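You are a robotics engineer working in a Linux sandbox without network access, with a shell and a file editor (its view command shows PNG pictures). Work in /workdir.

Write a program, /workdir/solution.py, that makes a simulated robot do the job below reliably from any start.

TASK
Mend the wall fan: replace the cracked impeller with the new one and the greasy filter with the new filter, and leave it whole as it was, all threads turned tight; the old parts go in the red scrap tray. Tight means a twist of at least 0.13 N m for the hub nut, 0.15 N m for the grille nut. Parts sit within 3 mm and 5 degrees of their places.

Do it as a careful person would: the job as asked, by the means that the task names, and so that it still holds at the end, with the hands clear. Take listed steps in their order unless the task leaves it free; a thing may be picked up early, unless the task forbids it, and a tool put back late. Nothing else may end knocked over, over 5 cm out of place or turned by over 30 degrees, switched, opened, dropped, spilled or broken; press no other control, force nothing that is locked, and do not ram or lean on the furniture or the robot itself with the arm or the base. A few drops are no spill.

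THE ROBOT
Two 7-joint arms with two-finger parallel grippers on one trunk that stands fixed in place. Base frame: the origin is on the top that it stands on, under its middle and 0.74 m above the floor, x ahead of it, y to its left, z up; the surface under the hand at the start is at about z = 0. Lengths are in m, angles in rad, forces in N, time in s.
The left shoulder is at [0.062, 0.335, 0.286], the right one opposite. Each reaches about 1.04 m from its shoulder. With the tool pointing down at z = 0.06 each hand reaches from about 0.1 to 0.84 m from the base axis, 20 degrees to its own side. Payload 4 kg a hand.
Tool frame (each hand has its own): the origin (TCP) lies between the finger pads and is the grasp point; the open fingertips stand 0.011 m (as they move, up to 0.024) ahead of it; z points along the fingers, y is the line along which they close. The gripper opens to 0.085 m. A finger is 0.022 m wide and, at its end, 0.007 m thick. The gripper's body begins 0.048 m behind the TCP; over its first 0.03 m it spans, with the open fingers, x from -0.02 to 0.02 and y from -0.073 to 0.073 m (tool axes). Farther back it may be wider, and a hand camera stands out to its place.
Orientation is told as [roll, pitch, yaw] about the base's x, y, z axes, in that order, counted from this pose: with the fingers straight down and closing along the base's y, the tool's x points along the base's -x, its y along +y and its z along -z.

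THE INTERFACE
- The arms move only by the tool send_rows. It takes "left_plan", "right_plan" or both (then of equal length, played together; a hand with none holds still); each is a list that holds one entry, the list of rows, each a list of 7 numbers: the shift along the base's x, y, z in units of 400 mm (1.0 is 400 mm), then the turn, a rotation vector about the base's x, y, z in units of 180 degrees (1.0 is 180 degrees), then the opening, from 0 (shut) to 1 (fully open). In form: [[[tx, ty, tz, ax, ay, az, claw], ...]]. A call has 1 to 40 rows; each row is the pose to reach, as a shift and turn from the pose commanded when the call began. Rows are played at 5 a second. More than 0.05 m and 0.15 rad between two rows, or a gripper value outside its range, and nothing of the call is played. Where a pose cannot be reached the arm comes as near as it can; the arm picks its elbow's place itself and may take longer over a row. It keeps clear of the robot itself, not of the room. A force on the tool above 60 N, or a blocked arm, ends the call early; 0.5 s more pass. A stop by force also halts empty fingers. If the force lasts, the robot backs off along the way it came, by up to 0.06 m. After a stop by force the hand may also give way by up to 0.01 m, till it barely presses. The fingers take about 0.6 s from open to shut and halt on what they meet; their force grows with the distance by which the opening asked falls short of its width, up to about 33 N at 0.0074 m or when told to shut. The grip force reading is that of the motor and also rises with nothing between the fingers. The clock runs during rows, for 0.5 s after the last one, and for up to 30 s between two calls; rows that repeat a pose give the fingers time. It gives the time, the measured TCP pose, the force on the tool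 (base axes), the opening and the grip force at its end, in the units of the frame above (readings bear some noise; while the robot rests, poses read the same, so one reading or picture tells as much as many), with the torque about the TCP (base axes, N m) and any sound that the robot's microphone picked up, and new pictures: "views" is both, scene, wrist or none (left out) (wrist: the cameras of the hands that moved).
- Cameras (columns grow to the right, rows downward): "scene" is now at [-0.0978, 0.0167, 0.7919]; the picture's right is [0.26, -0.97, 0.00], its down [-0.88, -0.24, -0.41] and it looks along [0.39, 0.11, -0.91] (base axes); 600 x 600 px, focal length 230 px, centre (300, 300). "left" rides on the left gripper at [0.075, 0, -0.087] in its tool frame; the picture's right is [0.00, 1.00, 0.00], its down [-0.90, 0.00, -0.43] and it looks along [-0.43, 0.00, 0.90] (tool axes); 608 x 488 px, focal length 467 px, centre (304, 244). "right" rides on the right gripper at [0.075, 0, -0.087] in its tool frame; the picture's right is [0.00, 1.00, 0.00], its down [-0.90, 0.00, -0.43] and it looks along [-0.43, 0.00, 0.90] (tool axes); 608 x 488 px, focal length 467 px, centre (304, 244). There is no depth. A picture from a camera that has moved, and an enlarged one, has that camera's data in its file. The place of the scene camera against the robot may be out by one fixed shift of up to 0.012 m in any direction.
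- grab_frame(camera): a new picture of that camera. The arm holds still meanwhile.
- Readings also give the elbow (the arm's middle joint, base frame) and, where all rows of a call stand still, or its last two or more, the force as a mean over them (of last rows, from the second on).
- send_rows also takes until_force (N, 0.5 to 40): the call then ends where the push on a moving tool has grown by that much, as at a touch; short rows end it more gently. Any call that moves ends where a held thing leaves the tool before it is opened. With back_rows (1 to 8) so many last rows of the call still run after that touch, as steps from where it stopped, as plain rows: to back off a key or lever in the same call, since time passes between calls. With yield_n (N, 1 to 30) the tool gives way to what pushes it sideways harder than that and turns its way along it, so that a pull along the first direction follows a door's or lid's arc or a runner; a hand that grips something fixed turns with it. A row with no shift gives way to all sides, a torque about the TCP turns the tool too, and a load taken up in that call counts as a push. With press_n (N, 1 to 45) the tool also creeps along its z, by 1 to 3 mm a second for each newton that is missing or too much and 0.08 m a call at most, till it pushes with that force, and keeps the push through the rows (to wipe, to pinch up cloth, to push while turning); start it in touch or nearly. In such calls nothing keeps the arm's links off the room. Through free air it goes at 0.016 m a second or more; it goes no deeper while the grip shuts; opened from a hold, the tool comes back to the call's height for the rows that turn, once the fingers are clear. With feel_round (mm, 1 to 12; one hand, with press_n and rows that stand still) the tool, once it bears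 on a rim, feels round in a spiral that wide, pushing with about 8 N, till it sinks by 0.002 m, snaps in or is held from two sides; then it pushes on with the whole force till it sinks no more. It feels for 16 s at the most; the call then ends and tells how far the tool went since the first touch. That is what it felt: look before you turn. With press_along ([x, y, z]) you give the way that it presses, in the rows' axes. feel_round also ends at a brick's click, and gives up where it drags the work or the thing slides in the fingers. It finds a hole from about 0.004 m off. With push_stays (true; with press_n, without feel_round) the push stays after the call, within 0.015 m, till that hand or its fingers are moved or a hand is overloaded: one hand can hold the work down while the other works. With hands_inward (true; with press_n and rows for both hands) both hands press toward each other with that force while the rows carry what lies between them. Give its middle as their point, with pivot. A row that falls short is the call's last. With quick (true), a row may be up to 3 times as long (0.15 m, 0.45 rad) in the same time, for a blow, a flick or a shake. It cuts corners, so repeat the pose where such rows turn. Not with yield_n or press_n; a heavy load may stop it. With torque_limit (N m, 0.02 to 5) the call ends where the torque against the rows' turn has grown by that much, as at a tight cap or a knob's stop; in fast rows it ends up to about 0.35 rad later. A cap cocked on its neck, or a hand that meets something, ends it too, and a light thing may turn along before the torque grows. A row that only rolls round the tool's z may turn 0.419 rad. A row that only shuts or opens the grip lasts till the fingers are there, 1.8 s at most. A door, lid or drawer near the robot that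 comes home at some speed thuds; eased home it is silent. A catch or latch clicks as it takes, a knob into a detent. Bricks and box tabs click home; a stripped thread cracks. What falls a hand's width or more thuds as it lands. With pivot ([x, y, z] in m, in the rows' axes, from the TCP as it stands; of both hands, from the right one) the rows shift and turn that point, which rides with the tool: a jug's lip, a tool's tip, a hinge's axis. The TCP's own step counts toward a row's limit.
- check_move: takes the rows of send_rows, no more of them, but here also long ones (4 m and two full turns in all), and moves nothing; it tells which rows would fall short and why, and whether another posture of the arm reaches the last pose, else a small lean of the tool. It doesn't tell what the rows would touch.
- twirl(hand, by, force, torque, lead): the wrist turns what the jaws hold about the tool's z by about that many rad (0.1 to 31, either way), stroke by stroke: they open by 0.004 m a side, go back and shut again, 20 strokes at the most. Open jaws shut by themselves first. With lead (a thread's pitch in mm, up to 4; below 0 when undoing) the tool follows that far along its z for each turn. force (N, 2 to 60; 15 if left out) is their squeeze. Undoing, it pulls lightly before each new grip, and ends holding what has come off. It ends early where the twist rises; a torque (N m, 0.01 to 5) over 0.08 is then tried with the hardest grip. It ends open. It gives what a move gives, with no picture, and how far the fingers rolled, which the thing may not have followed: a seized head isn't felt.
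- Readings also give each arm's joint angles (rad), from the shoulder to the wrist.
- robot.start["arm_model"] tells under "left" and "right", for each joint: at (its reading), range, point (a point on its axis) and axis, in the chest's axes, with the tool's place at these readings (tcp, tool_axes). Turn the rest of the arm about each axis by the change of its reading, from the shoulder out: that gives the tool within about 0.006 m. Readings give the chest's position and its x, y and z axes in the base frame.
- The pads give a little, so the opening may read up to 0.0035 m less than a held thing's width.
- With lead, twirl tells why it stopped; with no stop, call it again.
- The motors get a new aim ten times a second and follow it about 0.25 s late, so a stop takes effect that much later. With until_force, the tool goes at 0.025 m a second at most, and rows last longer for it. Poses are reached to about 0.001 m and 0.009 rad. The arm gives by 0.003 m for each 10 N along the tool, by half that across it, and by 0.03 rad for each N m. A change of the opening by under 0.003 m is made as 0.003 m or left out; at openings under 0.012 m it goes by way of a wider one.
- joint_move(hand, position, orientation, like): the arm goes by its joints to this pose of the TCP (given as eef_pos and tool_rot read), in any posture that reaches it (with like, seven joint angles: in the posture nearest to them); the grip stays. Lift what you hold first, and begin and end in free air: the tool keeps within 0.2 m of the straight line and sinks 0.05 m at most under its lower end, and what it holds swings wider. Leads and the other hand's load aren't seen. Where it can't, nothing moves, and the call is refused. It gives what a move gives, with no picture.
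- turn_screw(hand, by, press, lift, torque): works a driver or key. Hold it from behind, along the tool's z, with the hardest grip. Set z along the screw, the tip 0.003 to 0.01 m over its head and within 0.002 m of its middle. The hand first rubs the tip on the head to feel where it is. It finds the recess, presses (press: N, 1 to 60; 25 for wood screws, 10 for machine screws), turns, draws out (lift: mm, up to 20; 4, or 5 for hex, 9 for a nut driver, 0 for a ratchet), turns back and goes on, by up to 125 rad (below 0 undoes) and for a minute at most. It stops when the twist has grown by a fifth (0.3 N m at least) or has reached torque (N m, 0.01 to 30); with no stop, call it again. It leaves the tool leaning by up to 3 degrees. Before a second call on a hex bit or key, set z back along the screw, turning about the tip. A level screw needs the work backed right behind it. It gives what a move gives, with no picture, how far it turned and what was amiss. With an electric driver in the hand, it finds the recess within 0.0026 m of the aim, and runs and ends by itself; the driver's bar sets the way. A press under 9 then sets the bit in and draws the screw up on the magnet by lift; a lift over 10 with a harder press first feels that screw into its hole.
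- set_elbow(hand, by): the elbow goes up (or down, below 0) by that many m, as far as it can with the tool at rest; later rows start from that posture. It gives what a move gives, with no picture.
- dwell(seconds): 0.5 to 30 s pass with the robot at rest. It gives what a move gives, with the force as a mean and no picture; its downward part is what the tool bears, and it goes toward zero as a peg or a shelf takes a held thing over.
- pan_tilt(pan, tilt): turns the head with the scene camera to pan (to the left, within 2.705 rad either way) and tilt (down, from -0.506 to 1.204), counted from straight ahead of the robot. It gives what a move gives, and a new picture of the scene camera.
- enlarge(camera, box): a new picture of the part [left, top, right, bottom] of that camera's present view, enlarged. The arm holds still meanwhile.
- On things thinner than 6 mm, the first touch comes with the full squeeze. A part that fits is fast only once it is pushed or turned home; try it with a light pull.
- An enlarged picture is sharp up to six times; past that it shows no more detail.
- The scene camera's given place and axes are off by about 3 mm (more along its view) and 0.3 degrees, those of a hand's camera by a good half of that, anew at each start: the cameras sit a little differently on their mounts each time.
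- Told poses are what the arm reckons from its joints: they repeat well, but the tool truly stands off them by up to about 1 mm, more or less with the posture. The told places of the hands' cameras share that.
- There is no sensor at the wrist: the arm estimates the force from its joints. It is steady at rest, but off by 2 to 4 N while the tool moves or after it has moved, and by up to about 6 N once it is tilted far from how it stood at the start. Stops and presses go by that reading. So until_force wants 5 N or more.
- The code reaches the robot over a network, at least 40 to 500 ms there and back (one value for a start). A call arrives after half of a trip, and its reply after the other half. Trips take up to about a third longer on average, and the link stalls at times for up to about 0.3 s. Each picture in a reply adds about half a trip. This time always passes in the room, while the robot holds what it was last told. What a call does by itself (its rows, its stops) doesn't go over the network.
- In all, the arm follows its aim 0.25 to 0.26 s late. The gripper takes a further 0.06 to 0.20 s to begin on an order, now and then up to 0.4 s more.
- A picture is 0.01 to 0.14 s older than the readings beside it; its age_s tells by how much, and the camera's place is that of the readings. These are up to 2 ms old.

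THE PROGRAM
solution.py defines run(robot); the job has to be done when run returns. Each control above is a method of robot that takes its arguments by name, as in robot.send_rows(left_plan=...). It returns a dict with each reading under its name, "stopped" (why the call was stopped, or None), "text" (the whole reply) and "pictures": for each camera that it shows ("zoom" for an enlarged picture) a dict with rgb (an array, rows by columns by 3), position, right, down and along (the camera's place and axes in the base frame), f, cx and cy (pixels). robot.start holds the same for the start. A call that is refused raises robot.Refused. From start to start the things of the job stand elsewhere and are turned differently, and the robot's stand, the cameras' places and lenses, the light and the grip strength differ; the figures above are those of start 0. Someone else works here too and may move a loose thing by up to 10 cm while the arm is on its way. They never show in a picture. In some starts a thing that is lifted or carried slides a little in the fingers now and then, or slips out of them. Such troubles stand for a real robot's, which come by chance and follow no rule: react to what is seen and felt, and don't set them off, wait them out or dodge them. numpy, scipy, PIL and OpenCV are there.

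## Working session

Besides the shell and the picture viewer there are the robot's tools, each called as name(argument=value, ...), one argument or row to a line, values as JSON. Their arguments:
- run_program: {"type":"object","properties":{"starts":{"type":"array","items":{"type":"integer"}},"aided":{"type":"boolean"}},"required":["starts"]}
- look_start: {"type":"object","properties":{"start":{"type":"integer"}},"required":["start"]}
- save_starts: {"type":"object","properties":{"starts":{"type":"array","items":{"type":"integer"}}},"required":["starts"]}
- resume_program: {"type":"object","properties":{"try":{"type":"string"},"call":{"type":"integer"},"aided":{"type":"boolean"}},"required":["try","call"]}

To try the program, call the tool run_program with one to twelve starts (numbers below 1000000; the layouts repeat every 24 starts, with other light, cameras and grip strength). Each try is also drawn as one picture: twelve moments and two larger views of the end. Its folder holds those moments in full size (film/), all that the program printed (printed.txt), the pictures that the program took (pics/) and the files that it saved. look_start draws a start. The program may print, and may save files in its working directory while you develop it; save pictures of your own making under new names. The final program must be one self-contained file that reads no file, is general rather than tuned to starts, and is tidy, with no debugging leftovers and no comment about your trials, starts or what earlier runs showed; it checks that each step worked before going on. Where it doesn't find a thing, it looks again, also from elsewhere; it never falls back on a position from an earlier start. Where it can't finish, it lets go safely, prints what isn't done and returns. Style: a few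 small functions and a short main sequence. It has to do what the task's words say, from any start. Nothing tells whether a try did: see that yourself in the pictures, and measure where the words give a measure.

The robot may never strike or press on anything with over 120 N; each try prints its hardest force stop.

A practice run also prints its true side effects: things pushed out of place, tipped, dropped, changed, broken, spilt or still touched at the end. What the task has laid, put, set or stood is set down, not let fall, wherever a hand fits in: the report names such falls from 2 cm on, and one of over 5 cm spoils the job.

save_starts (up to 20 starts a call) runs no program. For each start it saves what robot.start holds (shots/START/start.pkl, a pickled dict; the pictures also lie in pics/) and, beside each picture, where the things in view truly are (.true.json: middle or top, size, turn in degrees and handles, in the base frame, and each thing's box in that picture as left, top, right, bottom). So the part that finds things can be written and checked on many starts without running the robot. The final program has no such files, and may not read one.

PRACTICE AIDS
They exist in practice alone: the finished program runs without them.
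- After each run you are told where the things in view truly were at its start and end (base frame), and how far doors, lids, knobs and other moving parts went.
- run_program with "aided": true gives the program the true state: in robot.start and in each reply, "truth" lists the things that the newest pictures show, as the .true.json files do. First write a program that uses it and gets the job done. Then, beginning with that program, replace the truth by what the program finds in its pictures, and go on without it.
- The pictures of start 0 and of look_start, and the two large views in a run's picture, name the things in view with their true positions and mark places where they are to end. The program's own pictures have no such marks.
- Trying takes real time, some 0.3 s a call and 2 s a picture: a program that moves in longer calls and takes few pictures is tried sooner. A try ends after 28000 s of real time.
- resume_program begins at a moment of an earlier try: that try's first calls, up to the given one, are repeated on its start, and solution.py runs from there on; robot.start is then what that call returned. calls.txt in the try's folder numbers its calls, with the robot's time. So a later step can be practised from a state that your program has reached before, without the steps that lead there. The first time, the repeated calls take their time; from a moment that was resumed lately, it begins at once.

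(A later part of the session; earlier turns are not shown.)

```bash
cd /workdir; ls; ls src dev runs; cat dev/build.sh dev/sub.py; cat src/a_head.py src/b_parts.py
```

```text
dev
pics
runs
shots
solution.py
src
start0
dev:
build.sh
camcheck.py
e1.py
e10.py
e11.py
e12.py
e13.py
e14.py
e2.py
e3.py
e4.py
e5.py
e6.py
e7.py
e8.py
e9.py
final.py
lib0.py
lib1.py
mont.py
plan_view.py
reach.py
rect.py
sub.py
t2.py
t3.py
t4.py
t_scene.py
t_survey.py
topdown.py

runs:
002_start1
004_start0
005_start0
006_start0
007_start0
008_start11
009_start11
010_start11
011_start11
012_start11
013_start11
014_start11
015_start11
016_start11
017_start0
017_start1
017_start13
017_start15
017_start17
017_start2
017_start20
017_start22
017_start3
017_start5
017_start6
017_start8

src:
a_head.py
b_parts.py
c_see.py
d_arm.py
e_bench.py
f_plan.py
g_handle.py
h_steps.py
#!/bin/bash
cd /workdir; cat src/[a-h]_*.py > dev/final.py
if [ "$1" = final ]; then cp dev/final.py solution.py; else cat dev/final.py dev/logger.py "$@" > solution.py; fi
def sub(f,a,b,n=1):
    f='/workdir/src/'+[x for x in __import__('os').listdir('/workdir/src') if x.startswith(f)][0]
    s=open(f).read(); assert a in s,(f,a); assert n==0 or s.count(a)==1,('many',f,a); open(f,'w').write(s.replace(a,b))
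"""Mend the wall fan: take it apart, scrap the old filter and impeller, fit the new ones, close it again.

The left arm does the work while the right one is held up out of its way. Every part is found by fitting its
outline to the pictures, and every step is checked and, if need be, done again. Lengths are in m, angles in rad.
A pose is [x, y, z, yaw, pitch, roll]: of a thing's foot, or of the point where a hand's pads pinch.
"""
from dataclasses import dataclass

import cv2
import numpy as np
from scipy import ndimage, optimize
from scipy.spatial.transform import Rotation

PI = np.pi
UP = np.array([0, 0, 1, 0, 0, 0])
YAW = np.array([0, 0, 0, 1, 0, 0])


class Trouble(Exception):
    """A step did not go as it should."""


def wrap(angle, period=2 * PI):
    return (angle + period / 2) % period - period / 2


def turned(xy, angle):
    """The points xy turned by the angle about the vertical."""
    x, y = np.moveaxis(np.asarray(xy, float), -1, 0)
    return np.stack([x * np.cos(angle) - y * np.sin(angle), x * np.sin(angle) + y * np.cos(angle)], -1)


def attitude(pose):
    return Rotation.from_euler('ZYX', pose[..., 3:6])


def placed(points, pose):
    """Points that ride with a pose (or with each of many poses), in the base frame."""
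    return np.asarray(points, float) @ attitude(pose).as_matrix().swapaxes(-1, -2) + pose[..., None, :3]


def carried(pose, before, after):
    """Where a pose ends up if it is fixed to another that goes from `before` to `after`."""
    turn = attitude(after) * attitude(before).inv()
    angles = (turn * attitude(pose)).as_euler('ZYX')
    yaw = pose[3] + after[3] - before[3]
    return np.r_[after[:3] + turn.apply(pose[:3] - before[:3]), yaw + wrap(angles[0] - yaw), angles[1:]]


def level(xy, z=0.0, yaw=0.0):
    return np.array([xy[0], xy[1], z, yaw, 0, 0])


def apart(a, b):
    """The distance between two places as seen from above."""
    return np.linalg.norm(a[..., :2] - b[..., :2], axis=-1)


# ---------------------------------------------------------------- the things and what they look like

# Weights of red, green and blue under which a thing stands out from what lies beside it.
LIGHT, PALE, BLUE, RED, OLIVE, WOOD = np.array(
    [[.33, .33, .33], [-.6, 0, 1], [-.4, 0, .4], [.6, -.8, 0], [-1.1, 2, -.9], [-.3, 1, -.7]])
STUDS = 0.074


def edges(corners, colour, top, bottom=None, step=0.005):
    """Samples [x, y, top, bottom, outward normal, colour] along a line that has that colour on its left.

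    Where its side faces the camera, an edge is seen at the height `bottom`, else at `top`.
    """
    corners, rows = np.c_[corners, np.broadcast_to(top, len(corners))], []
    for a, b in zip(corners, corners[1:]):
        count = int(np.ceil(apart(a, b) / step))
        for x, y, z in a + (b - a) * (np.arange(count)[:, None] + 0.5) / count:
            rows.append([x, y, z, z if bottom is None else bottom, *turned((b - a)[:2] / apart(a, b), -PI / 2), *colour])
    return np.array(rows)


def box(half_x, half_y, y=0.0):
    return np.array([(1, -1), (1, 1), (-1, 1), (-1, -1), (1, -1)]) * (half_x, half_y) + (0, y)


def ring(radius):
    return turned([radius * 1.005, 0], np.linspace(0, 2 * PI, 33))


def grille_outline(top):
    slots = [(side * (a + b) / 2, (b - a) / 2) for a, b in ((.0195, .0255), (.0325, .0395), (.0465, .0535), (.0605, .066))
             for side in (-1, 1)]
    sides = [edges(box(0.064, half, y), -LIGHT, top, step=0.008) for y, half in slots]
    ends = [edges([(x, y - x / 40), (x, y + x / 40)], -LIGHT, top, step=0.001) for y, _ in slots for x in (-0.064, 0.064)]
    return np.vstack([edges(box(0.085, 0.085), PALE, top, 0), *sides, *ends])


def filter_outline(colour):
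    pads = [edges(box(0.055, 0.026, y), colour, 0.006) for y in (-0.029, 0.029)]
    return np.vstack([edges(box(0.062, 0.062), -LIGHT, 0.006, 0), *pads])


def impeller_outline(colour):
    blade = np.array([(.0229, -.0087, .0072), (.0449, -.0153, .0048), (.0498, -.0122, .0059), (.0517, -.0006, .0101),
                      (.0499, .0097, .0132), (.0453, .0126, .0136), (.0228, .0077, .0118)])
    blades = [edges(turned(blade[:, :2], k * 2 * PI / 7), colour, blade[:, 2] + 0.001) for k in range(7)]
    return np.vstack([edges(ring(0.0043), -LIGHT, 0.0245), *blades])


CLOSED_FAN = grille_outline(0.099)
OPEN_FAN = np.vstack([edges(box(0.085, 0.085), PALE, 0.079, 0), edges(box(0.064, 0.064), -LIGHT, 0.079)])


@dataclass(eq=False)
class Thing:
    """Something on the table. Its footprint is a box with these half sizes, widened all round by the radius."""
    name: str
    half: tuple
    radius: float
    height: float
    outline: np.ndarray = None
    period: float = PI          # turned by this it looks the same; 0 if it is round
    pinch: float = 0.0          # how far over its foot the pads hold it
    width: float = 0.0          # how wide it is there
    seat: tuple = None          # its place in the fan: how far along the line of the studs, and how high
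    pitch: float = 0.0          # of its thread
    travel: float = 0.0         # how far it goes down its thread
    ramp: float = 1e-6          # how far behind its front it reaches its height
    fitted: bool = False
    pose: np.ndarray = None

    def own(self, xy):
        return turned(xy[..., :2] - self.pose[:2], -self.pose[3])

    def distance(self, xy):
        return np.linalg.norm(np.maximum(abs(self.own(xy)) - self.half, 0), axis=-1) - self.radius

    def holds(self, xy, margin=0.0):
        return (abs(self.own(xy)) <= np.array(self.half) - margin).all(-1)

    def top_at(self, xy, margin):
        share = np.clip((self.own(xy)[..., 0] + self.half[0] + self.radius + margin) / self.ramp, 0, 1)
        return np.where(self.distance(xy) < margin, self.pose[2] + self.height * share, -np.inf)

    def footprint(self, z=0.0, margin=0.0):
        """Own points all over its footprint."""
        if self.radius:
            xy = np.vstack([ring(self.radius + margin)[::3], (0, 0)])
        else:
            xy = np.stack(np.meshgrid(*[np.linspace(-h - margin, h + margin, 5) for h in self.half]), -1).reshape(-1, 2)
        return np.c_[xy, np.full(len(xy), z)]


def make_filter(name, colour, fitted):
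    return Thing(name, (0.062, 0.062), 0, 0.021, filter_outline(colour), PI, 0.012, 0.012, (0, 0.072), fitted=fitted)


def make_impeller(name, colour, fitted):
    return Thing(name, (0, 0), 0.052, 0.024, impeller_outline(colour), 2 * PI / 7, 0.018, 0.040, (0, 0.028), fitted=fitted)


def make_nut(name, colour, width, height, seat, pitch, travel):
    outline = edges(ring(width / 2), colour, height, 0)
    return Thing(name, (0, 0), width / 2, height, outline, 0, 0.0065, width, seat, pitch, travel, fitted=True)


def make_leaflet():
    corners = [(0.051, 0.21), (-0.0965, 0.21), (-0.0965, -0.21), (0.051, -0.21), (0.051, 0.21)]
    outline = edges(corners, PALE, [0.265, 0, 0, 0.265, 0.265], step=0.008)
    return Thing('leaflet', (0.0965, 0.21), 0, 0.265, outline, 2 * PI, ramp=0.147)
```

```bash
cd /workdir; cat src/c_see.py src/d_arm.py
```

```text
# ---------------------------------------------------------------- seeing

class View:
    """A picture and its camera; `mount` corrects the camera's told place and axes, in the camera's own axes."""

    def __init__(self, picture, mount=np.zeros(6)):
        image = cv2.GaussianBlur(picture['rgb'].astype(np.float32), (0, 0), 0.7)
        self.image = image / np.percentile(image.mean(2), 75)
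        self.clear = np.pad(np.ones(np.array(image.shape[:2]) - 4, np.uint8), 2)
        self.told = np.array(picture['position']), np.array([picture[k] for k in ('right', 'down', 'along')]).T
        self.focal, self.centre = picture['f'], np.array([picture['cx'], picture['cy']]) - 0.5
        self.remount(mount)

    def remount(self, mount):
        self.eye = self.told[0] + self.told[1] @ mount[:3]
        self.axes = self.told[1] @ Rotation.from_rotvec(mount[3:]).as_matrix()

    def project(self, points):
        seen = (points - self.eye) @ self.axes
        return self.centre + self.focal * seen[..., :2] / np.maximum(seen[..., 2:], 1e-3)

    def sample(self, pixels):
        """The colours at these pixels, and whether each shows the scene."""
        pixels = np.clip(pixels, -9, 9999).astype(np.float32)
        return cv2.remap(self.image, pixels, None, cv2.INTER_LINEAR), cv2.remap(self.clear, pixels, None, cv2.INTER_NEAREST) > 0

    def hide(self, points):
        cv2.fillConvexPoly(self.clear, cv2.convexHull(self.project(points).round().astype(np.int32)), 0)

    def pixel_size(self, point):
        return np.linalg.norm(point - self.eye) / self.focal

    def slopes(self, corner, count, cell, z, colour):
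        """A map of the level z, seen from above, of how this colour falls along x and y; long vectors are sharp edges."""
        grid = np.stack(np.meshgrid(*[c + cell * np.arange(count) for c in corner], [z], indexing='ij'), -1)[:, :, 0]
        image, clear = self.sample(self.project(grid))
        fall = -np.dstack(np.gradient(cv2.GaussianBlur(image @ np.float32(colour), (0, 0), 1.0)))
        return fall / (np.linalg.norm(fall, axis=2, keepdims=True) + 0.025) * cv2.erode(np.uint8(clear), np.ones((7, 7)))[..., None]


def seen_points(outline, pose, view):
    """The outline's own points, each at the height at which this view shows it."""
    eye = turned(view.eye[:2] - pose[:2], -pose[3])
    facing = ((eye - outline[:, :2]) * outline[:, 4:6]).sum(1) > 0
    return np.c_[outline[:, :2], np.where(facing, outline[:, 3], outline[:, 2])]


def match(view, outline, pose, span):
    """Look across each edge sample for the picture's edge: own points, pixels found, normals, strength, in view."""
    own = seen_points(outline, pose, view)
    pixels = view.project(placed(own, pose))
    along = view.project(placed(own + 0.001 * np.c_[turned(outline[:, 4:6], PI / 2), np.zeros(len(own))], pose)) - pixels
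    normals = turned(along, PI / 2) / np.maximum(np.linalg.norm(along, axis=1, keepdims=True), 1e-9)
    offsets = np.arange(-np.ceil(span) - 1.5, np.ceil(span) + 1.6, 0.5)
    colours, clear = view.sample(pixels[:, None] + offsets[:, None] * normals[:, None])
    profile = np.einsum('nkc,nc->nk', colours, outline[:, 6:9])
    fall, rows = profile[:, :-4] - profile[:, 4:], np.arange(len(own))
    best = fall[:, 1:-1].argmax(1) + 1
    before, peak, after = fall[rows, best - 1], fall[rows, best], fall[rows, best + 1]
    shift = offsets[best + 2] + 0.25 * (before - after) / np.minimum(before - 2 * peak + after, -1e-9)
    found = clear.all(1) & (peak > 0.035) & (peak >= before) & (peak >= after)
    return own, pixels + shift[:, None] * normals, normals, found * np.minimum(peak / 0.09, 1), clear.all(1)


def misses(view, matched, pose):
    """By how many pixels the outline at this pose misses each edge that was found."""
    own, pixels, normals, strength, _ = matched
    return ((view.project(placed(own, pose)) - pixels) * normals).sum(1)[strength > 0]


def fit(view, outline, pose, play, slack=0.003):
    """Refine a pose, each number within about its play; give it with the share of the outline that agrees."""
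    start, pose, play = np.array(pose, float), np.array(pose, float), np.array(play)
    for span in np.maximum(slack / view.pixel_size(pose[:3]) * np.array([1, 0.5, 0.25]), 2):
        matched = match(view, outline, pose, span)
        if matched[3].sum() < 10:
            return pose, 0.0
        def errors(x):
            return np.r_[misses(view, matched, start + x * play), x]
        x = (pose - start) / np.maximum(play, 1e-9)
        pose = start + play * optimize.least_squares(errors, x, loss='cauchy', f_scale=span / 3, max_nfev=15).x
    matched = match(view, outline, pose, 3)
    close = abs(misses(view, matched, pose)) < max(1.2, 0.0006 / view.pixel_size(pose[:3]))
    return pose, matched[3][matched[3] > 0][close].sum() / max(matched[4].sum(), 0.35 * len(outline))


def search(view, outline, near, radius, period):
    """The poses within the radius of `near` at which the outline covers the picture's edges, the best first."""
    outline = outline[outline[:, 2] < 0.12]
    height, extent = near[2] + np.median(outline[:, 2]), np.linalg.norm(outline[:, :2], axis=1).max()
    cell = max(view.pixel_size(near[:3]), 0.001, extent / 45, radius / 300)
    yaws = near[3] + wrap(np.arange(0, period, 2.2 * cell / extent), period) if period else near[3:4]
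    pad = int(1.3 * extent / cell) + 2
    size = 2 * (int(radius / cell) + pad) + 1
    corner = near[:2] - cell * (size // 2)
    colours, group = np.unique(outline[:, 6:9], axis=0, return_inverse=True)
    maps = [view.slopes(corner, size, cell, height, colour).astype(np.float32) for colour in colours]
    best = np.full((size - 2 * pad,) * 2, -np.inf)
    best_yaw = np.zeros_like(best)
    for yaw in yaws:
        pose = level(near, near[2], yaw)
        rays = placed(seen_points(outline, pose, view), pose) - view.eye
        cells = np.round(((view.eye + rays * (height - view.eye[2]) / rays[:, 2:])[:, :2] - near[:2]) / cell).astype(int) + pad
        score = 0
        for k, slopes in enumerate(maps):
            use = (group.ravel() == k) & ((cells >= 0) & (cells <= 2 * pad)).all(1)
            stencil = np.zeros((2 * pad + 1, 2 * pad + 1, 2), np.float32)
            np.add.at(stencil, tuple(cells[use].T), turned(outline[use, 4:6], yaw))
            score = score + cv2.matchTemplate(slopes, stencil, cv2.TM_CCORR)
        best_yaw[score > best] = yaw
        best = np.maximum(best, score)
    peaks = np.argwhere((best == ndimage.maximum_filter(best, int(0.03 / cell) | 1)) & (best > 0.05 * len(outline)))
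    peaks = peaks[np.argsort(-best[tuple(peaks.T)])]
    return [level(corner + cell * (peak + pad), near[2], best_yaw[tuple(peak)]) for peak in peaks]


def find_mount(views, outline, poses):
    """The correction of a hand camera under which all its views put one thing at one place; also that place."""
    matches = [match(view, outline, pose, 3) for view, pose in zip(views, poses)]
    start, play = level(poses[0], 0, poses[0][3]), np.array([.01, .01, 0, .05, 0, 0, .0025, .0025, .004, .004, .004, .004])

    def errors(x):
        for view in views:
            view.remount((x * play)[6:])
        return np.concatenate([x] + [3 * misses(view, matched, start + (x * play)[:6]) / np.sqrt(matched[3].sum())
                                     for view, matched in zip(views, matches)])
    best = optimize.least_squares(errors, np.zeros(12), loss='soft_l1', f_scale=0.5).x * play
    return best[6:], start + best[:6]


def find_table(view, inside):
    """The table top: the rectangle round these points along whose sides the wood ends most clearly."""
    cell, count = 0.005, 440
    corner = inside.mean(0) - cell * count / 2
    slopes = view.slopes(corner, count, cell, 0.0, WOOD).reshape(-1, 2)
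    cells = (cell * (np.indices((count, count)).reshape(2, -1).T - count / 2))[np.linalg.norm(slopes, axis=1) > 0.3]
    slopes = slopes[np.linalg.norm(slopes, axis=1) > 0.3]
    found = []
    for yaw in np.arange(0, PI / 2, 0.01):
        sides = []
        for normal in turned([1, 0], yaw + np.arange(4) * PI / 2):
            line = np.bincount(np.clip(cells @ normal / cell, 0, count).astype(int), slopes @ normal, count + 1)
            line[:int(((inside - inside.mean(0)) @ normal).max() / cell)] = 0
            sides.append((line.max(), line.argmax() * cell))
        found.append((sum(score for score, _ in sides), yaw, np.array([reach for _, reach in sides])))
    _, yaw, reach = max(found, key=lambda one: one[0])
    middle = inside.mean(0) + turned((reach[:2] - reach[2:]) / 2, yaw)
    return Thing('table', tuple((reach[:2] + reach[2:]) / 2), 0, 0, pose=level(middle, 0, yaw))


# ---------------------------------------------------------------- the arms

TCP, WRIST = [(0, 0, 0.02)], [(0, 0, 0.3295)]   # over the pinch
FOLDED, STRETCHED = 0.253, 0.725                # limits for the distance from shoulder to wrist
TURN_LOW, TURN_HIGH = -5.4, -0.9                # limits for the hand's yaw, counted from the arm's heading


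def mirrored(rows):
    return np.array([(sx * x, sy * y, z) for x, y, z in rows for sx in (-1, 1) for sy in (-1, 1)])


def hand_shape(opening):
    """Own points on the outside of a hand: fingers, body and camera."""
    y = opening / 2
    gripper = [(.011, y + .008, -.0045), (.015, y + .02, .03), (.02, .073, .068), (.02, .035, .068), (.04, .04, .11), (.05, .05, .2)]
    return np.vstack([mirrored(gripper), mirrored([(.022, .025, .085)]) - (0.08, 0, 0)])


def finger_shapes(opening):
    """Sets of own points whose hulls cover the fingers as the hand's camera sees them."""
    y = opening / 2
    pad = [(x, y + dy, z) for x in (-.013, .013) for dy in (-.002, .010) for z in (-.006, .045)]
    link = [(x, dy, z) for x in (-.017, .017) for dy, z in ((y + .004, .018), (y + .02, .022), (y - .002, .06), (.075, .055), (.075, .07))]
    return [np.array(shape) * (1, side, 1) for shape in (pad, link) for side in (-1, 1)]


class Arm:
    def __init__(self, robot, side):
        self.robot, self.side = robot, side
        self.shoulder = np.array(robot.start['arm_model'][side]['point'][1]) + robot.start['chest position']
        self.read(robot.start)
        self.opening = self.width

    def read(self, reply):
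        roll, pitch, yaw = reply[self.side + '_tool_rot']
        pose = np.r_[reply[self.side + '_eef_pos'], yaw, pitch, roll]
        pose[:3] = placed(np.negative(TCP), pose)[0]
        about = self.heading(pose) - PI + reply[self.side + '_joint angles'][6] * (1 if self.side == 'right' else -1)
        pose[3] = about + wrap(yaw - about)
        self.pose, self.width, self.elbow = pose, reply[self.side + '_width'], np.array(reply[self.side + '_elbow'])
        return reply['stopped']

    def heading(self, pose):
        return np.arctan2(pose[..., 1] - self.shoulder[1], pose[..., 0] - self.shoulder[0])

    def polar(self, pose):
        """A hand's pose as [radius, heading, z, yaw from the heading, pitch, roll] about the shoulder."""
        return np.r_[apart(pose, self.shoulder), self.heading(pose), pose[2], pose[3] - self.heading(pose), pose[4:]]

    def cartesian(self, polar):
        pose = np.array(polar, float)
        pose[..., 3] += pose[..., 1]
        pose[..., :2] = self.shoulder[:2] + turned(pose[..., :2] * (1, 0), pose[..., 1])
        return pose

    def wrist(self, poses):
        """The wrist's place from the shoulder at each of these poses."""
        return placed(WRIST, poses)[..., 0, :] - self.shoulder

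    def reaches(self, poses):
        span = np.linalg.norm(self.wrist(poses), axis=-1)
        return (span > FOLDED - 1e-6) & (span < STRETCHED)

    def play(self, poses, openings=None, **stops):
        """Go through these poses; tell whether one of the stops asked for ended the move."""
        openings = np.broadcast_to(self.opening if openings is None else openings, len(poses))
        for k in range(0, len(poses), 40):
            rows = [[*(placed(TCP, pose) - placed(TCP, self.pose))[0] / 0.4,
                     *(attitude(pose) * attitude(self.pose).inv()).as_rotvec() / PI, min(opening / 0.085, 1)]
                    for pose, opening in zip(poses[k:k + 40], openings[k:k + 40])]
            stopped = self.read(self.robot.send_rows(**{self.side + '_plan': [np.array(rows).tolist()]}, **stops))
            self.opening, last = openings[k:k + 40][-1], poses[k:k + 40][-1]
            if stopped and (not stops or 'left the tool' in stopped):
                raise Trouble(stopped)
            if stopped:
                return True
            if np.linalg.norm(self.pose[:3] - last[:3]) > 0.012 or abs(wrap(self.pose[3:] - last[3:])).max() > 0.1:
                raise Trouble('the arm fell short of a pose')
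        return False

    def follow(self, corners, step=0.04, opening=None, **stops):
        """Go along straight lines through these poses, by no more than `step` a row."""
        corners = np.vstack([self.pose, corners])
        moves = np.diff(corners, axis=0)
        rows = np.maximum(np.linalg.norm(moves[:, :3], axis=1) / step, np.linalg.norm(moves[:, 3:], axis=1) / 0.13)
        rows = np.r_[0, np.cumsum(rows + 1e-6)]
        at = np.linspace(0, rows[-1], int(np.ceil(rows[-1])) + 1)[1:]
        return self.play(np.array([np.interp(at, rows, column) for column in corners.T]).T, opening, **stops)

    def grip(self, opening):
        self.play([self.pose], opening)

    def lower(self, goal, beyond=0.0):
        """Go straight down to the goal and so far beyond it, until something is met; give the height over the goal."""
        self.follow([goal + UP * (self.pose[2] - goal[2])])
        heights = np.arange(self.pose[2] - goal[2], 0.008 if beyond else 0, -0.005)[1:]
        heights = np.r_[heights, np.arange(min(0.008, self.pose[2] - goal[2]), -beyond, -0.002) if beyond else [], -beyond]
        self.play([goal + UP * height for height in heights], until_force=7)
        return self.pose[2] - goal[2]

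    def twirl(self, **how):
        """Turn what the fingers hold; give why it ended, and how far the fingers rolled."""
        reply = self.robot.twirl(hand=self.side, **how)
        stopped = self.read(reply) or ''
        self.opening = 0.0 if 'still held' in stopped else self.width
        return stopped, abs(reply['fingers rolled'])

    def raise_high(self):
        """Lift the hand over everything, keeping the arm in the upright plane in which it stands."""
        heading, start = self.heading(self.pose), self.pose
        corners = []
        for radius, z, tip in ((apart(start, self.shoulder), 0.42, 0), (0.46, 0.6, 0.5), (0.5, 0.78, 1.15)):
            angles = (Rotation.from_rotvec([*turned([0, -tip], heading), 0]) * attitude(start)).as_euler('ZYX')
            corners.append(np.r_[self.cartesian([radius, heading, z, 0, 0, 0])[:3], start[3] + wrap(angles[0] - start[3]), angles[1:]])
        self.follow(corners)
```

```bash
cd /workdir; cat src/e_bench.py src/f_plan.py
```

```text
# ---------------------------------------------------------------- what is where

FLAT = np.array([0.01, 0.01, 0.001, 0.1, 0, 0])         # play in the pose of a thing that lies level
LOOSE = np.array([0.01, 0.01, 0.004, 0.1, 0.05, 0.05])  # and of one that may not
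GOOD = 0.7                                              # share of an outline that must agree with a picture


class Bench:
    """The robot, and what it knows of the table and the things on it."""

    def __init__(self, robot):
        self.robot, self.arm, self.other_arm = robot, Arm(robot, 'left'), Arm(robot, 'right')
        self.fan = Thing('fan', (0.085, 0.085), 0, 0.115, CLOSED_FAN, PI, 0.105, 0.018)
        self.grille = Thing('grille', (0.085, 0.085), 0, 0.036, grille_outline(0.02), PI, 0.026, 0.018, (0, 0.079), fitted=True)
        self.nuts = [make_nut('grille nut', -0.7 * LIGHT, 0.027, 0.016, (x, 0.099), 0.001, 0.0061) for x in (-STUDS, STUDS)]
        self.hub_nut = make_nut('hub nut', RED, 0.026, 0.018, (0, 0.052), 0.00125, 0.0068)
        self.old_filter = make_filter('greasy filter', -BLUE, True)
        self.new_filter = make_filter('new filter', 0.4 * LIGHT, False)
        self.old_impeller = make_impeller('cracked impeller', OLIVE, True)
        self.new_impeller = make_impeller('new impeller', BLUE, False)
        self.tray = Thing('scrap tray', (0.14, 0.08), 0, 0.025, edges(box(0.14, 0.08), RED, 0.025, 0.012))
        self.leaflet = make_leaflet()
        self.things = [self.fan, self.grille, *self.nuts, self.hub_nut, self.old_filter, self.new_filter,
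                       self.old_impeller, self.new_impeller, self.tray, self.leaflet]
        self.fixtures = [Thing('arm', (0, 0), 0.055, 9, pose=level(arm.shoulder)) for arm in (self.arm, self.other_arm)]
        self.fixtures += [Thing('pole', (0.11, 0), 0.036, 9, pose=level((-0.085, 0))),
                          Thing('foot of the pole', (0, 0), 0.053, 0.1, pose=level((0, 0)))]
        self.table = self.bare = self.home = self.held = self.hold = None
        self.mount = np.zeros(6)

    def seat_of(self, part):
        return level(self.fan.pose[:2] + turned([part.seat[0], 0], self.fan.pose[3]), part.seat[1], self.fan.pose[3])

    def set_pose(self, thing, pose):
        thing.pose = pose
        if thing is self.fan:
            for part in self.things:
                if part.fitted:
                    part.pose = self.seat_of(part)

    def set_fitted(self, part, fitted):
        part.fitted = fitted
        self.fan.outline = CLOSED_FAN if self.grille.fitted else OPEN_FAN

    def in_hand(self):
        """Where the held part is now."""
        return carried(self.hold[0], self.hold[1], self.arm.pose)

    def obstacles(self, *skip):
        return [thing for thing in self.things + self.fixtures
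                if thing.pose is not None and not thing.fitted and thing is not self.held and thing not in skip]

    def support(self, pose):
        """What lies under a part at this pose, other than the table."""
        return [thing for thing in (self.fan, self.tray) if thing.pose is not None and thing.holds(pose)]

    def rise_needed(self, poses, points, margin, *skip):
        """How far each pose must rise for the points that ride with it to clear all things by the margin."""
        points = placed(points, poses)
        top = np.max([thing.top_at(points, margin) for thing in self.obstacles(*skip)], axis=0)
        return (top + margin - points[..., 2]).max(-1)

    def look(self):
        """A view from the working hand, without its fingers."""
        view = View(self.robot.grab_frame(camera=self.arm.side)['pictures'][self.arm.side], self.mount)
        for shape in finger_shapes(self.arm.width):
            view.hide(placed(shape, self.arm.pose))
        return view

    def overview(self, picture):
        """A view from the head, without the robot itself."""
        view, cube = View(picture), mirrored([(1, 1, -1), (1, 1, 1)])
        for arm in (self.arm, self.other_arm):
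            view.hide(np.vstack([arm.shoulder * (1, 1, 0.15) + 0.042 * cube, arm.shoulder + 0.05 * cube]))
            view.hide(np.vstack([arm.shoulder + 0.045 * cube, arm.elbow + 0.045 * cube]))
        return view

    def could_lie(self, thing, pose):
        """Whether there is something to bear the thing at this pose, and no other thing is there."""
        if pose[2] > 0.02:
            return self.fan.holds(pose) and not any(
                nut is not thing and nut.fitted and apart(nut.pose, pose) < 0.02 for nut in self.nuts)
        on_table = self.table is None or self.table.holds(pose)
        return on_table and all(other.distance(pose) > 0 for other in self.obstacles(thing, self.tray))

    def spot(self, view, thing, near, radius, play=FLAT):
        """The thing's pose in this view, if it lies within the radius of that one."""
        guesses = [pose for pose in search(view, thing.outline, near, radius, thing.period) if self.could_lie(thing, pose)]
        fits = [fit(view, thing.outline, pose, play * (1, 1, 1, *[thing.period > 0] * 3), thing.height / 25 + 0.003)
                for pose in guesses[:4 if radius > 0.03 else 1]]
        pose, share = max(fits, key=lambda one: one[1], default=(None, 0))
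        return pose if share > GOOD else None

    def see(self, view, thing, near, radius):
        """Note where the thing lies if this view shows it, be it on the table or on the fan."""
        if thing.fitted:
            self.see(view, self.fan, level(near, 0, self.fan.pose[3]), radius + abs(thing.seat[0]))
            tries = [(thing.pose, 0.006)]
        else:
            tries = [(level(near, 0.004 * (self.tray in self.support(near) and thing is not self.tray), near[3]), radius)]
            if thing.seat and self.fan.pose is not None and apart(self.fan.pose, near) < radius + 0.1:
                tops = (0.099,) if self.grille.fitted else (0.079, 0.052, thing.seat[1])
                tries += [(level(self.fan.pose, z, near[3]), 0.085) for z in tops]
        for guess, within in tries:
            pose = self.spot(view, thing, guess, within, FLAT if thing.fitted else FLAT + UP * 0.002)
            if pose is not None:
                self.set_pose(thing, pose)
                return True
        return False

    def note_table(self, view):
        """Find the table's edges and its bare wood. Beyond the edges ahead of the robot there may be a wall."""
        things = [thing for thing in self.things if thing.pose is not None and not thing.fitted]
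        self.table = find_table(view, np.vstack([placed(thing.footprint(margin=-0.015), thing.pose)[:, :2] for thing in things]))
        for k in range(4):
            yaw = self.table.pose[3] + k * PI / 2
            if np.cos(yaw) > 0.3:
                middle = self.table.pose[:2] + turned([self.table.half[k % 2] + 1, 0], yaw)
                self.fixtures.append(Thing('wall', (1, 3), 0, 9, pose=level(middle, 0, yaw)))
        red, green, blue = np.moveaxis(cv2.GaussianBlur(view.image, (0, 0), 1.5), -1, 0)
        tone = np.dstack([(green - blue) / np.maximum(red - blue, 0.01), red - blue]).astype(np.float32)
        pixels = view.project(placed(self.table.footprint(margin=-0.1), self.table.pose)).astype(np.float32)
        hue, depth = np.median(cv2.remap(tone, pixels[None], None, cv2.INTER_NEAREST)[0], axis=0)
        view.clear[:] = (abs(tone[..., 0] - hue) < 0.13) & (tone[..., 1] > 0.35 * depth)
        for thing in things:
            corners = np.vstack([thing.footprint(z, 0.02) for z in (0, thing.height)])
            cv2.fillConvexPoly(view.clear, cv2.convexHull(view.project(placed(corners, thing.pose)).astype(np.int32)), 1)
        self.bare = view

    def room_at(self, part, poses):
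        """How far the part would be from other things at each pose; below 0 where the table has no bare place for it."""
        points = placed(part.footprint(), poses)
        room = np.min([thing.distance(points).min(-1) for thing in self.obstacles(part)], axis=0)
        bare = self.bare.sample(self.bare.project(points * (1, 1, 0)))[1] & self.table.holds(points, 0.03)
        return np.where(bare.all(-1), room, -1)


# ---------------------------------------------------------------- planning

LEANS = [0] + [sign * lean for lean in np.arange(0.08, 0.6, 0.08) for sign in (-1, 1)]
HOVER = 0.09


def table_grid(bench, step, yaws):
    """Level poses all over that part of the table which the arm reaches well."""
    xy = bench.arm.shoulder[:2] + step * (np.indices((int(1.2 / step),) * 2).reshape(2, -1).T - int(0.6 / step))
    xy = xy[bench.table.holds(xy, 0.05) & (abs(apart(xy, bench.arm.shoulder) - 0.425) < 0.165)]
    return np.vstack([np.c_[xy, np.tile([0, yaw, 0, 0], (len(xy), 1))] for yaw in yaws])


def free_spots(bench, part, near):
    """Places to set a part down, the best first: close to `near`, with room round them, away from the table's edge."""
    poses = table_grid(bench, 0.02, [0] if part.radius else bench.table.pose[3] + np.arange(4) * PI / 2)
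    room = bench.room_at(part, poses)
    cost = apart(poses, near) + 3 * np.maximum(0.06 - room, 0) + 0.15 * ~bench.table.holds(poses, 0.12)
    return list(poses[room > 0.02][np.argsort(cost[room > 0.02])][:200])


def work_places(bench):
    """Poses for the fan at which the hand can turn all the way round on each of its threads, the nearest first."""
    fan, circle = bench.fan, np.vstack([placed(hand_shape(0.04), YAW * yaw) for yaw in np.arange(8) * PI / 4])
    poses = np.vstack([fan.pose * (1, 1, 0, 1, 0, 0), table_grid(bench, 0.015, fan.pose[3] + np.arange(-6, 7) * PI / 12)])
    sites = placed([(0, 0, 0.058), (-STUDS, 0, 0.105), (STUDS, 0, 0.105)], poses)
    fine = (apart(sites, bench.arm.shoulder) > (0.26, 0.245, 0.245)).all(1) & (apart(sites, np.zeros(2)) > 0.19).all(1)
    poses, sites = poses[fine], sites[fine]
    room, shift = bench.room_at(fan, poses), apart(poses, fan.pose) + 0.05 * abs(poses[:, 3] - fan.pose[3])
    for k in np.argsort(shift + 2 * np.maximum(0.035 - room, 0) * (shift > 0)):
        hands = np.c_[sites[k], np.zeros((3, 3))]
        if (room[k] > 0.015 or shift[k] == 0) and (bench.rise_needed(hands, circle, 0.015, fan) < 0).all():
            yield poses[k]


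def hand_for(bench, part, pose, lean, across):
    """The best hand pose that holds the part at this pose, and its cost. `across` is the hand's yaw on a handle."""
    arm, heading = bench.arm, bench.arm.heading(pose)
    turns = np.linspace(TURN_LOW, TURN_HIGH, 15) if part.radius else np.array([(pose[3] + across - heading) % (2 * PI) - 2 * PI])
    hands = np.array([[*pose[:2], pose[2] + part.pinch + 0.01 * abs(lean), heading + turn, lean, 0] for turn in turns])
    shape, skip = hand_shape(part.width + 0.02), (part, *bench.support(pose))
    fine = (turns > TURN_LOW - 0.2) & (turns < TURN_HIGH + 0.2) & arm.reaches(hands) & arm.reaches(hands + UP * HOVER)
    fine &= bench.rise_needed(hands, shape, 0.006, *skip) < 0
    cost = 0.1 * abs(turns + PI) + 0.1 * abs(turns - arm.polar(arm.pose)[3]) + 3 * abs(lean) + np.where(fine, 0, np.inf)
    cost += sum(0.4 * (bench.rise_needed(hands, shape, margin, *skip) > 0) for margin in (0.015, 0.03))
    return hands[cost.argmin()], cost.min()


def plan_grip(bench, part, targets, leans=LEANS):
    """A hand pose in which to take the part so that it can be set down level at one of the targets, or None."""
    grips = [(*hand_for(bench, part, part.pose, lean, across), lean, across)
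             for lean in leans for across in ([0] if part.radius else [0, PI])]
    plans = []
    for hand, cost, lean, across in sorted(grips, key=lambda grip: grip[1]):
        if cost < min([total for total, _ in plans], default=np.inf):
            ends = (hand_for(bench, part, target, lean, across)[1] + 0.01 * k for k, target in enumerate(targets))
            plans.append((cost + next((end for end in ends if end < np.inf), np.inf), hand))
    total, hand = min(plans, key=lambda plan: plan[0], default=(np.inf, None))
    return hand if total < np.inf else None


def route(bench, goal, points):
    """A way to a hand pose, round the shoulder, as short and as low as the things on the table allow."""
    arm, share = bench.arm, np.linspace(0, 1, 61)
    start, end = arm.polar(arm.pose), arm.polar(goal)
    for margin in (0.025, 0.012, 0.002):
        ways = []
        for bulge, pace in [(b, p) for b in (0, -0.05, 0.05, -0.1, 0.1, -0.17, 0.17, -0.25, 0.25) for p in (1, 0.4, 2.5)]:
            way = start + (end - start) * share[:, None]
            way[:, 0] = np.maximum(way[:, 0] + bulge * np.minimum(1, 4 * np.minimum(share, 1 - share)), 0.1)
            way[:, 3] = start[3] + (end[3] - start[3]) * share ** pace
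            way = arm.cartesian(way)
            way[:, 2] = np.minimum(start[2], end[2])
            wrist = arm.wrist(way)
            folded = np.sqrt(np.maximum(FOLDED ** 2 - (wrist[:, :2] ** 2).sum(1), 0)) - wrist[:, 2]
            z = way[:, 2] + np.max([bench.rise_needed(way, points, margin), folded, 0 * share], axis=0)
            z = np.where(apart(way[:, None], way[None]) < 0.03, z, 0).max(1)
            way[:, 2] = np.minimum(np.maximum.accumulate(z), np.maximum.accumulate(z[::-1])[::-1])
            way[:, 2] = np.maximum(way[:, 2], np.interp(share, [0, 0.15, 0.85, 1], [start[2], 0, 0, end[2]]))
            if way[:, 2].max() < 0.36 and arm.reaches(way[1:-1]).all():
                ways.append((np.linalg.norm(np.diff(way[:, :3], axis=0), axis=1).sum() + way[:, 2].max() + 0.01 * (pace != 1), way))
        if ways:
            return min(ways, key=lambda one: one[0])[1]
    raise Trouble('there is no clear way for the hand')
```

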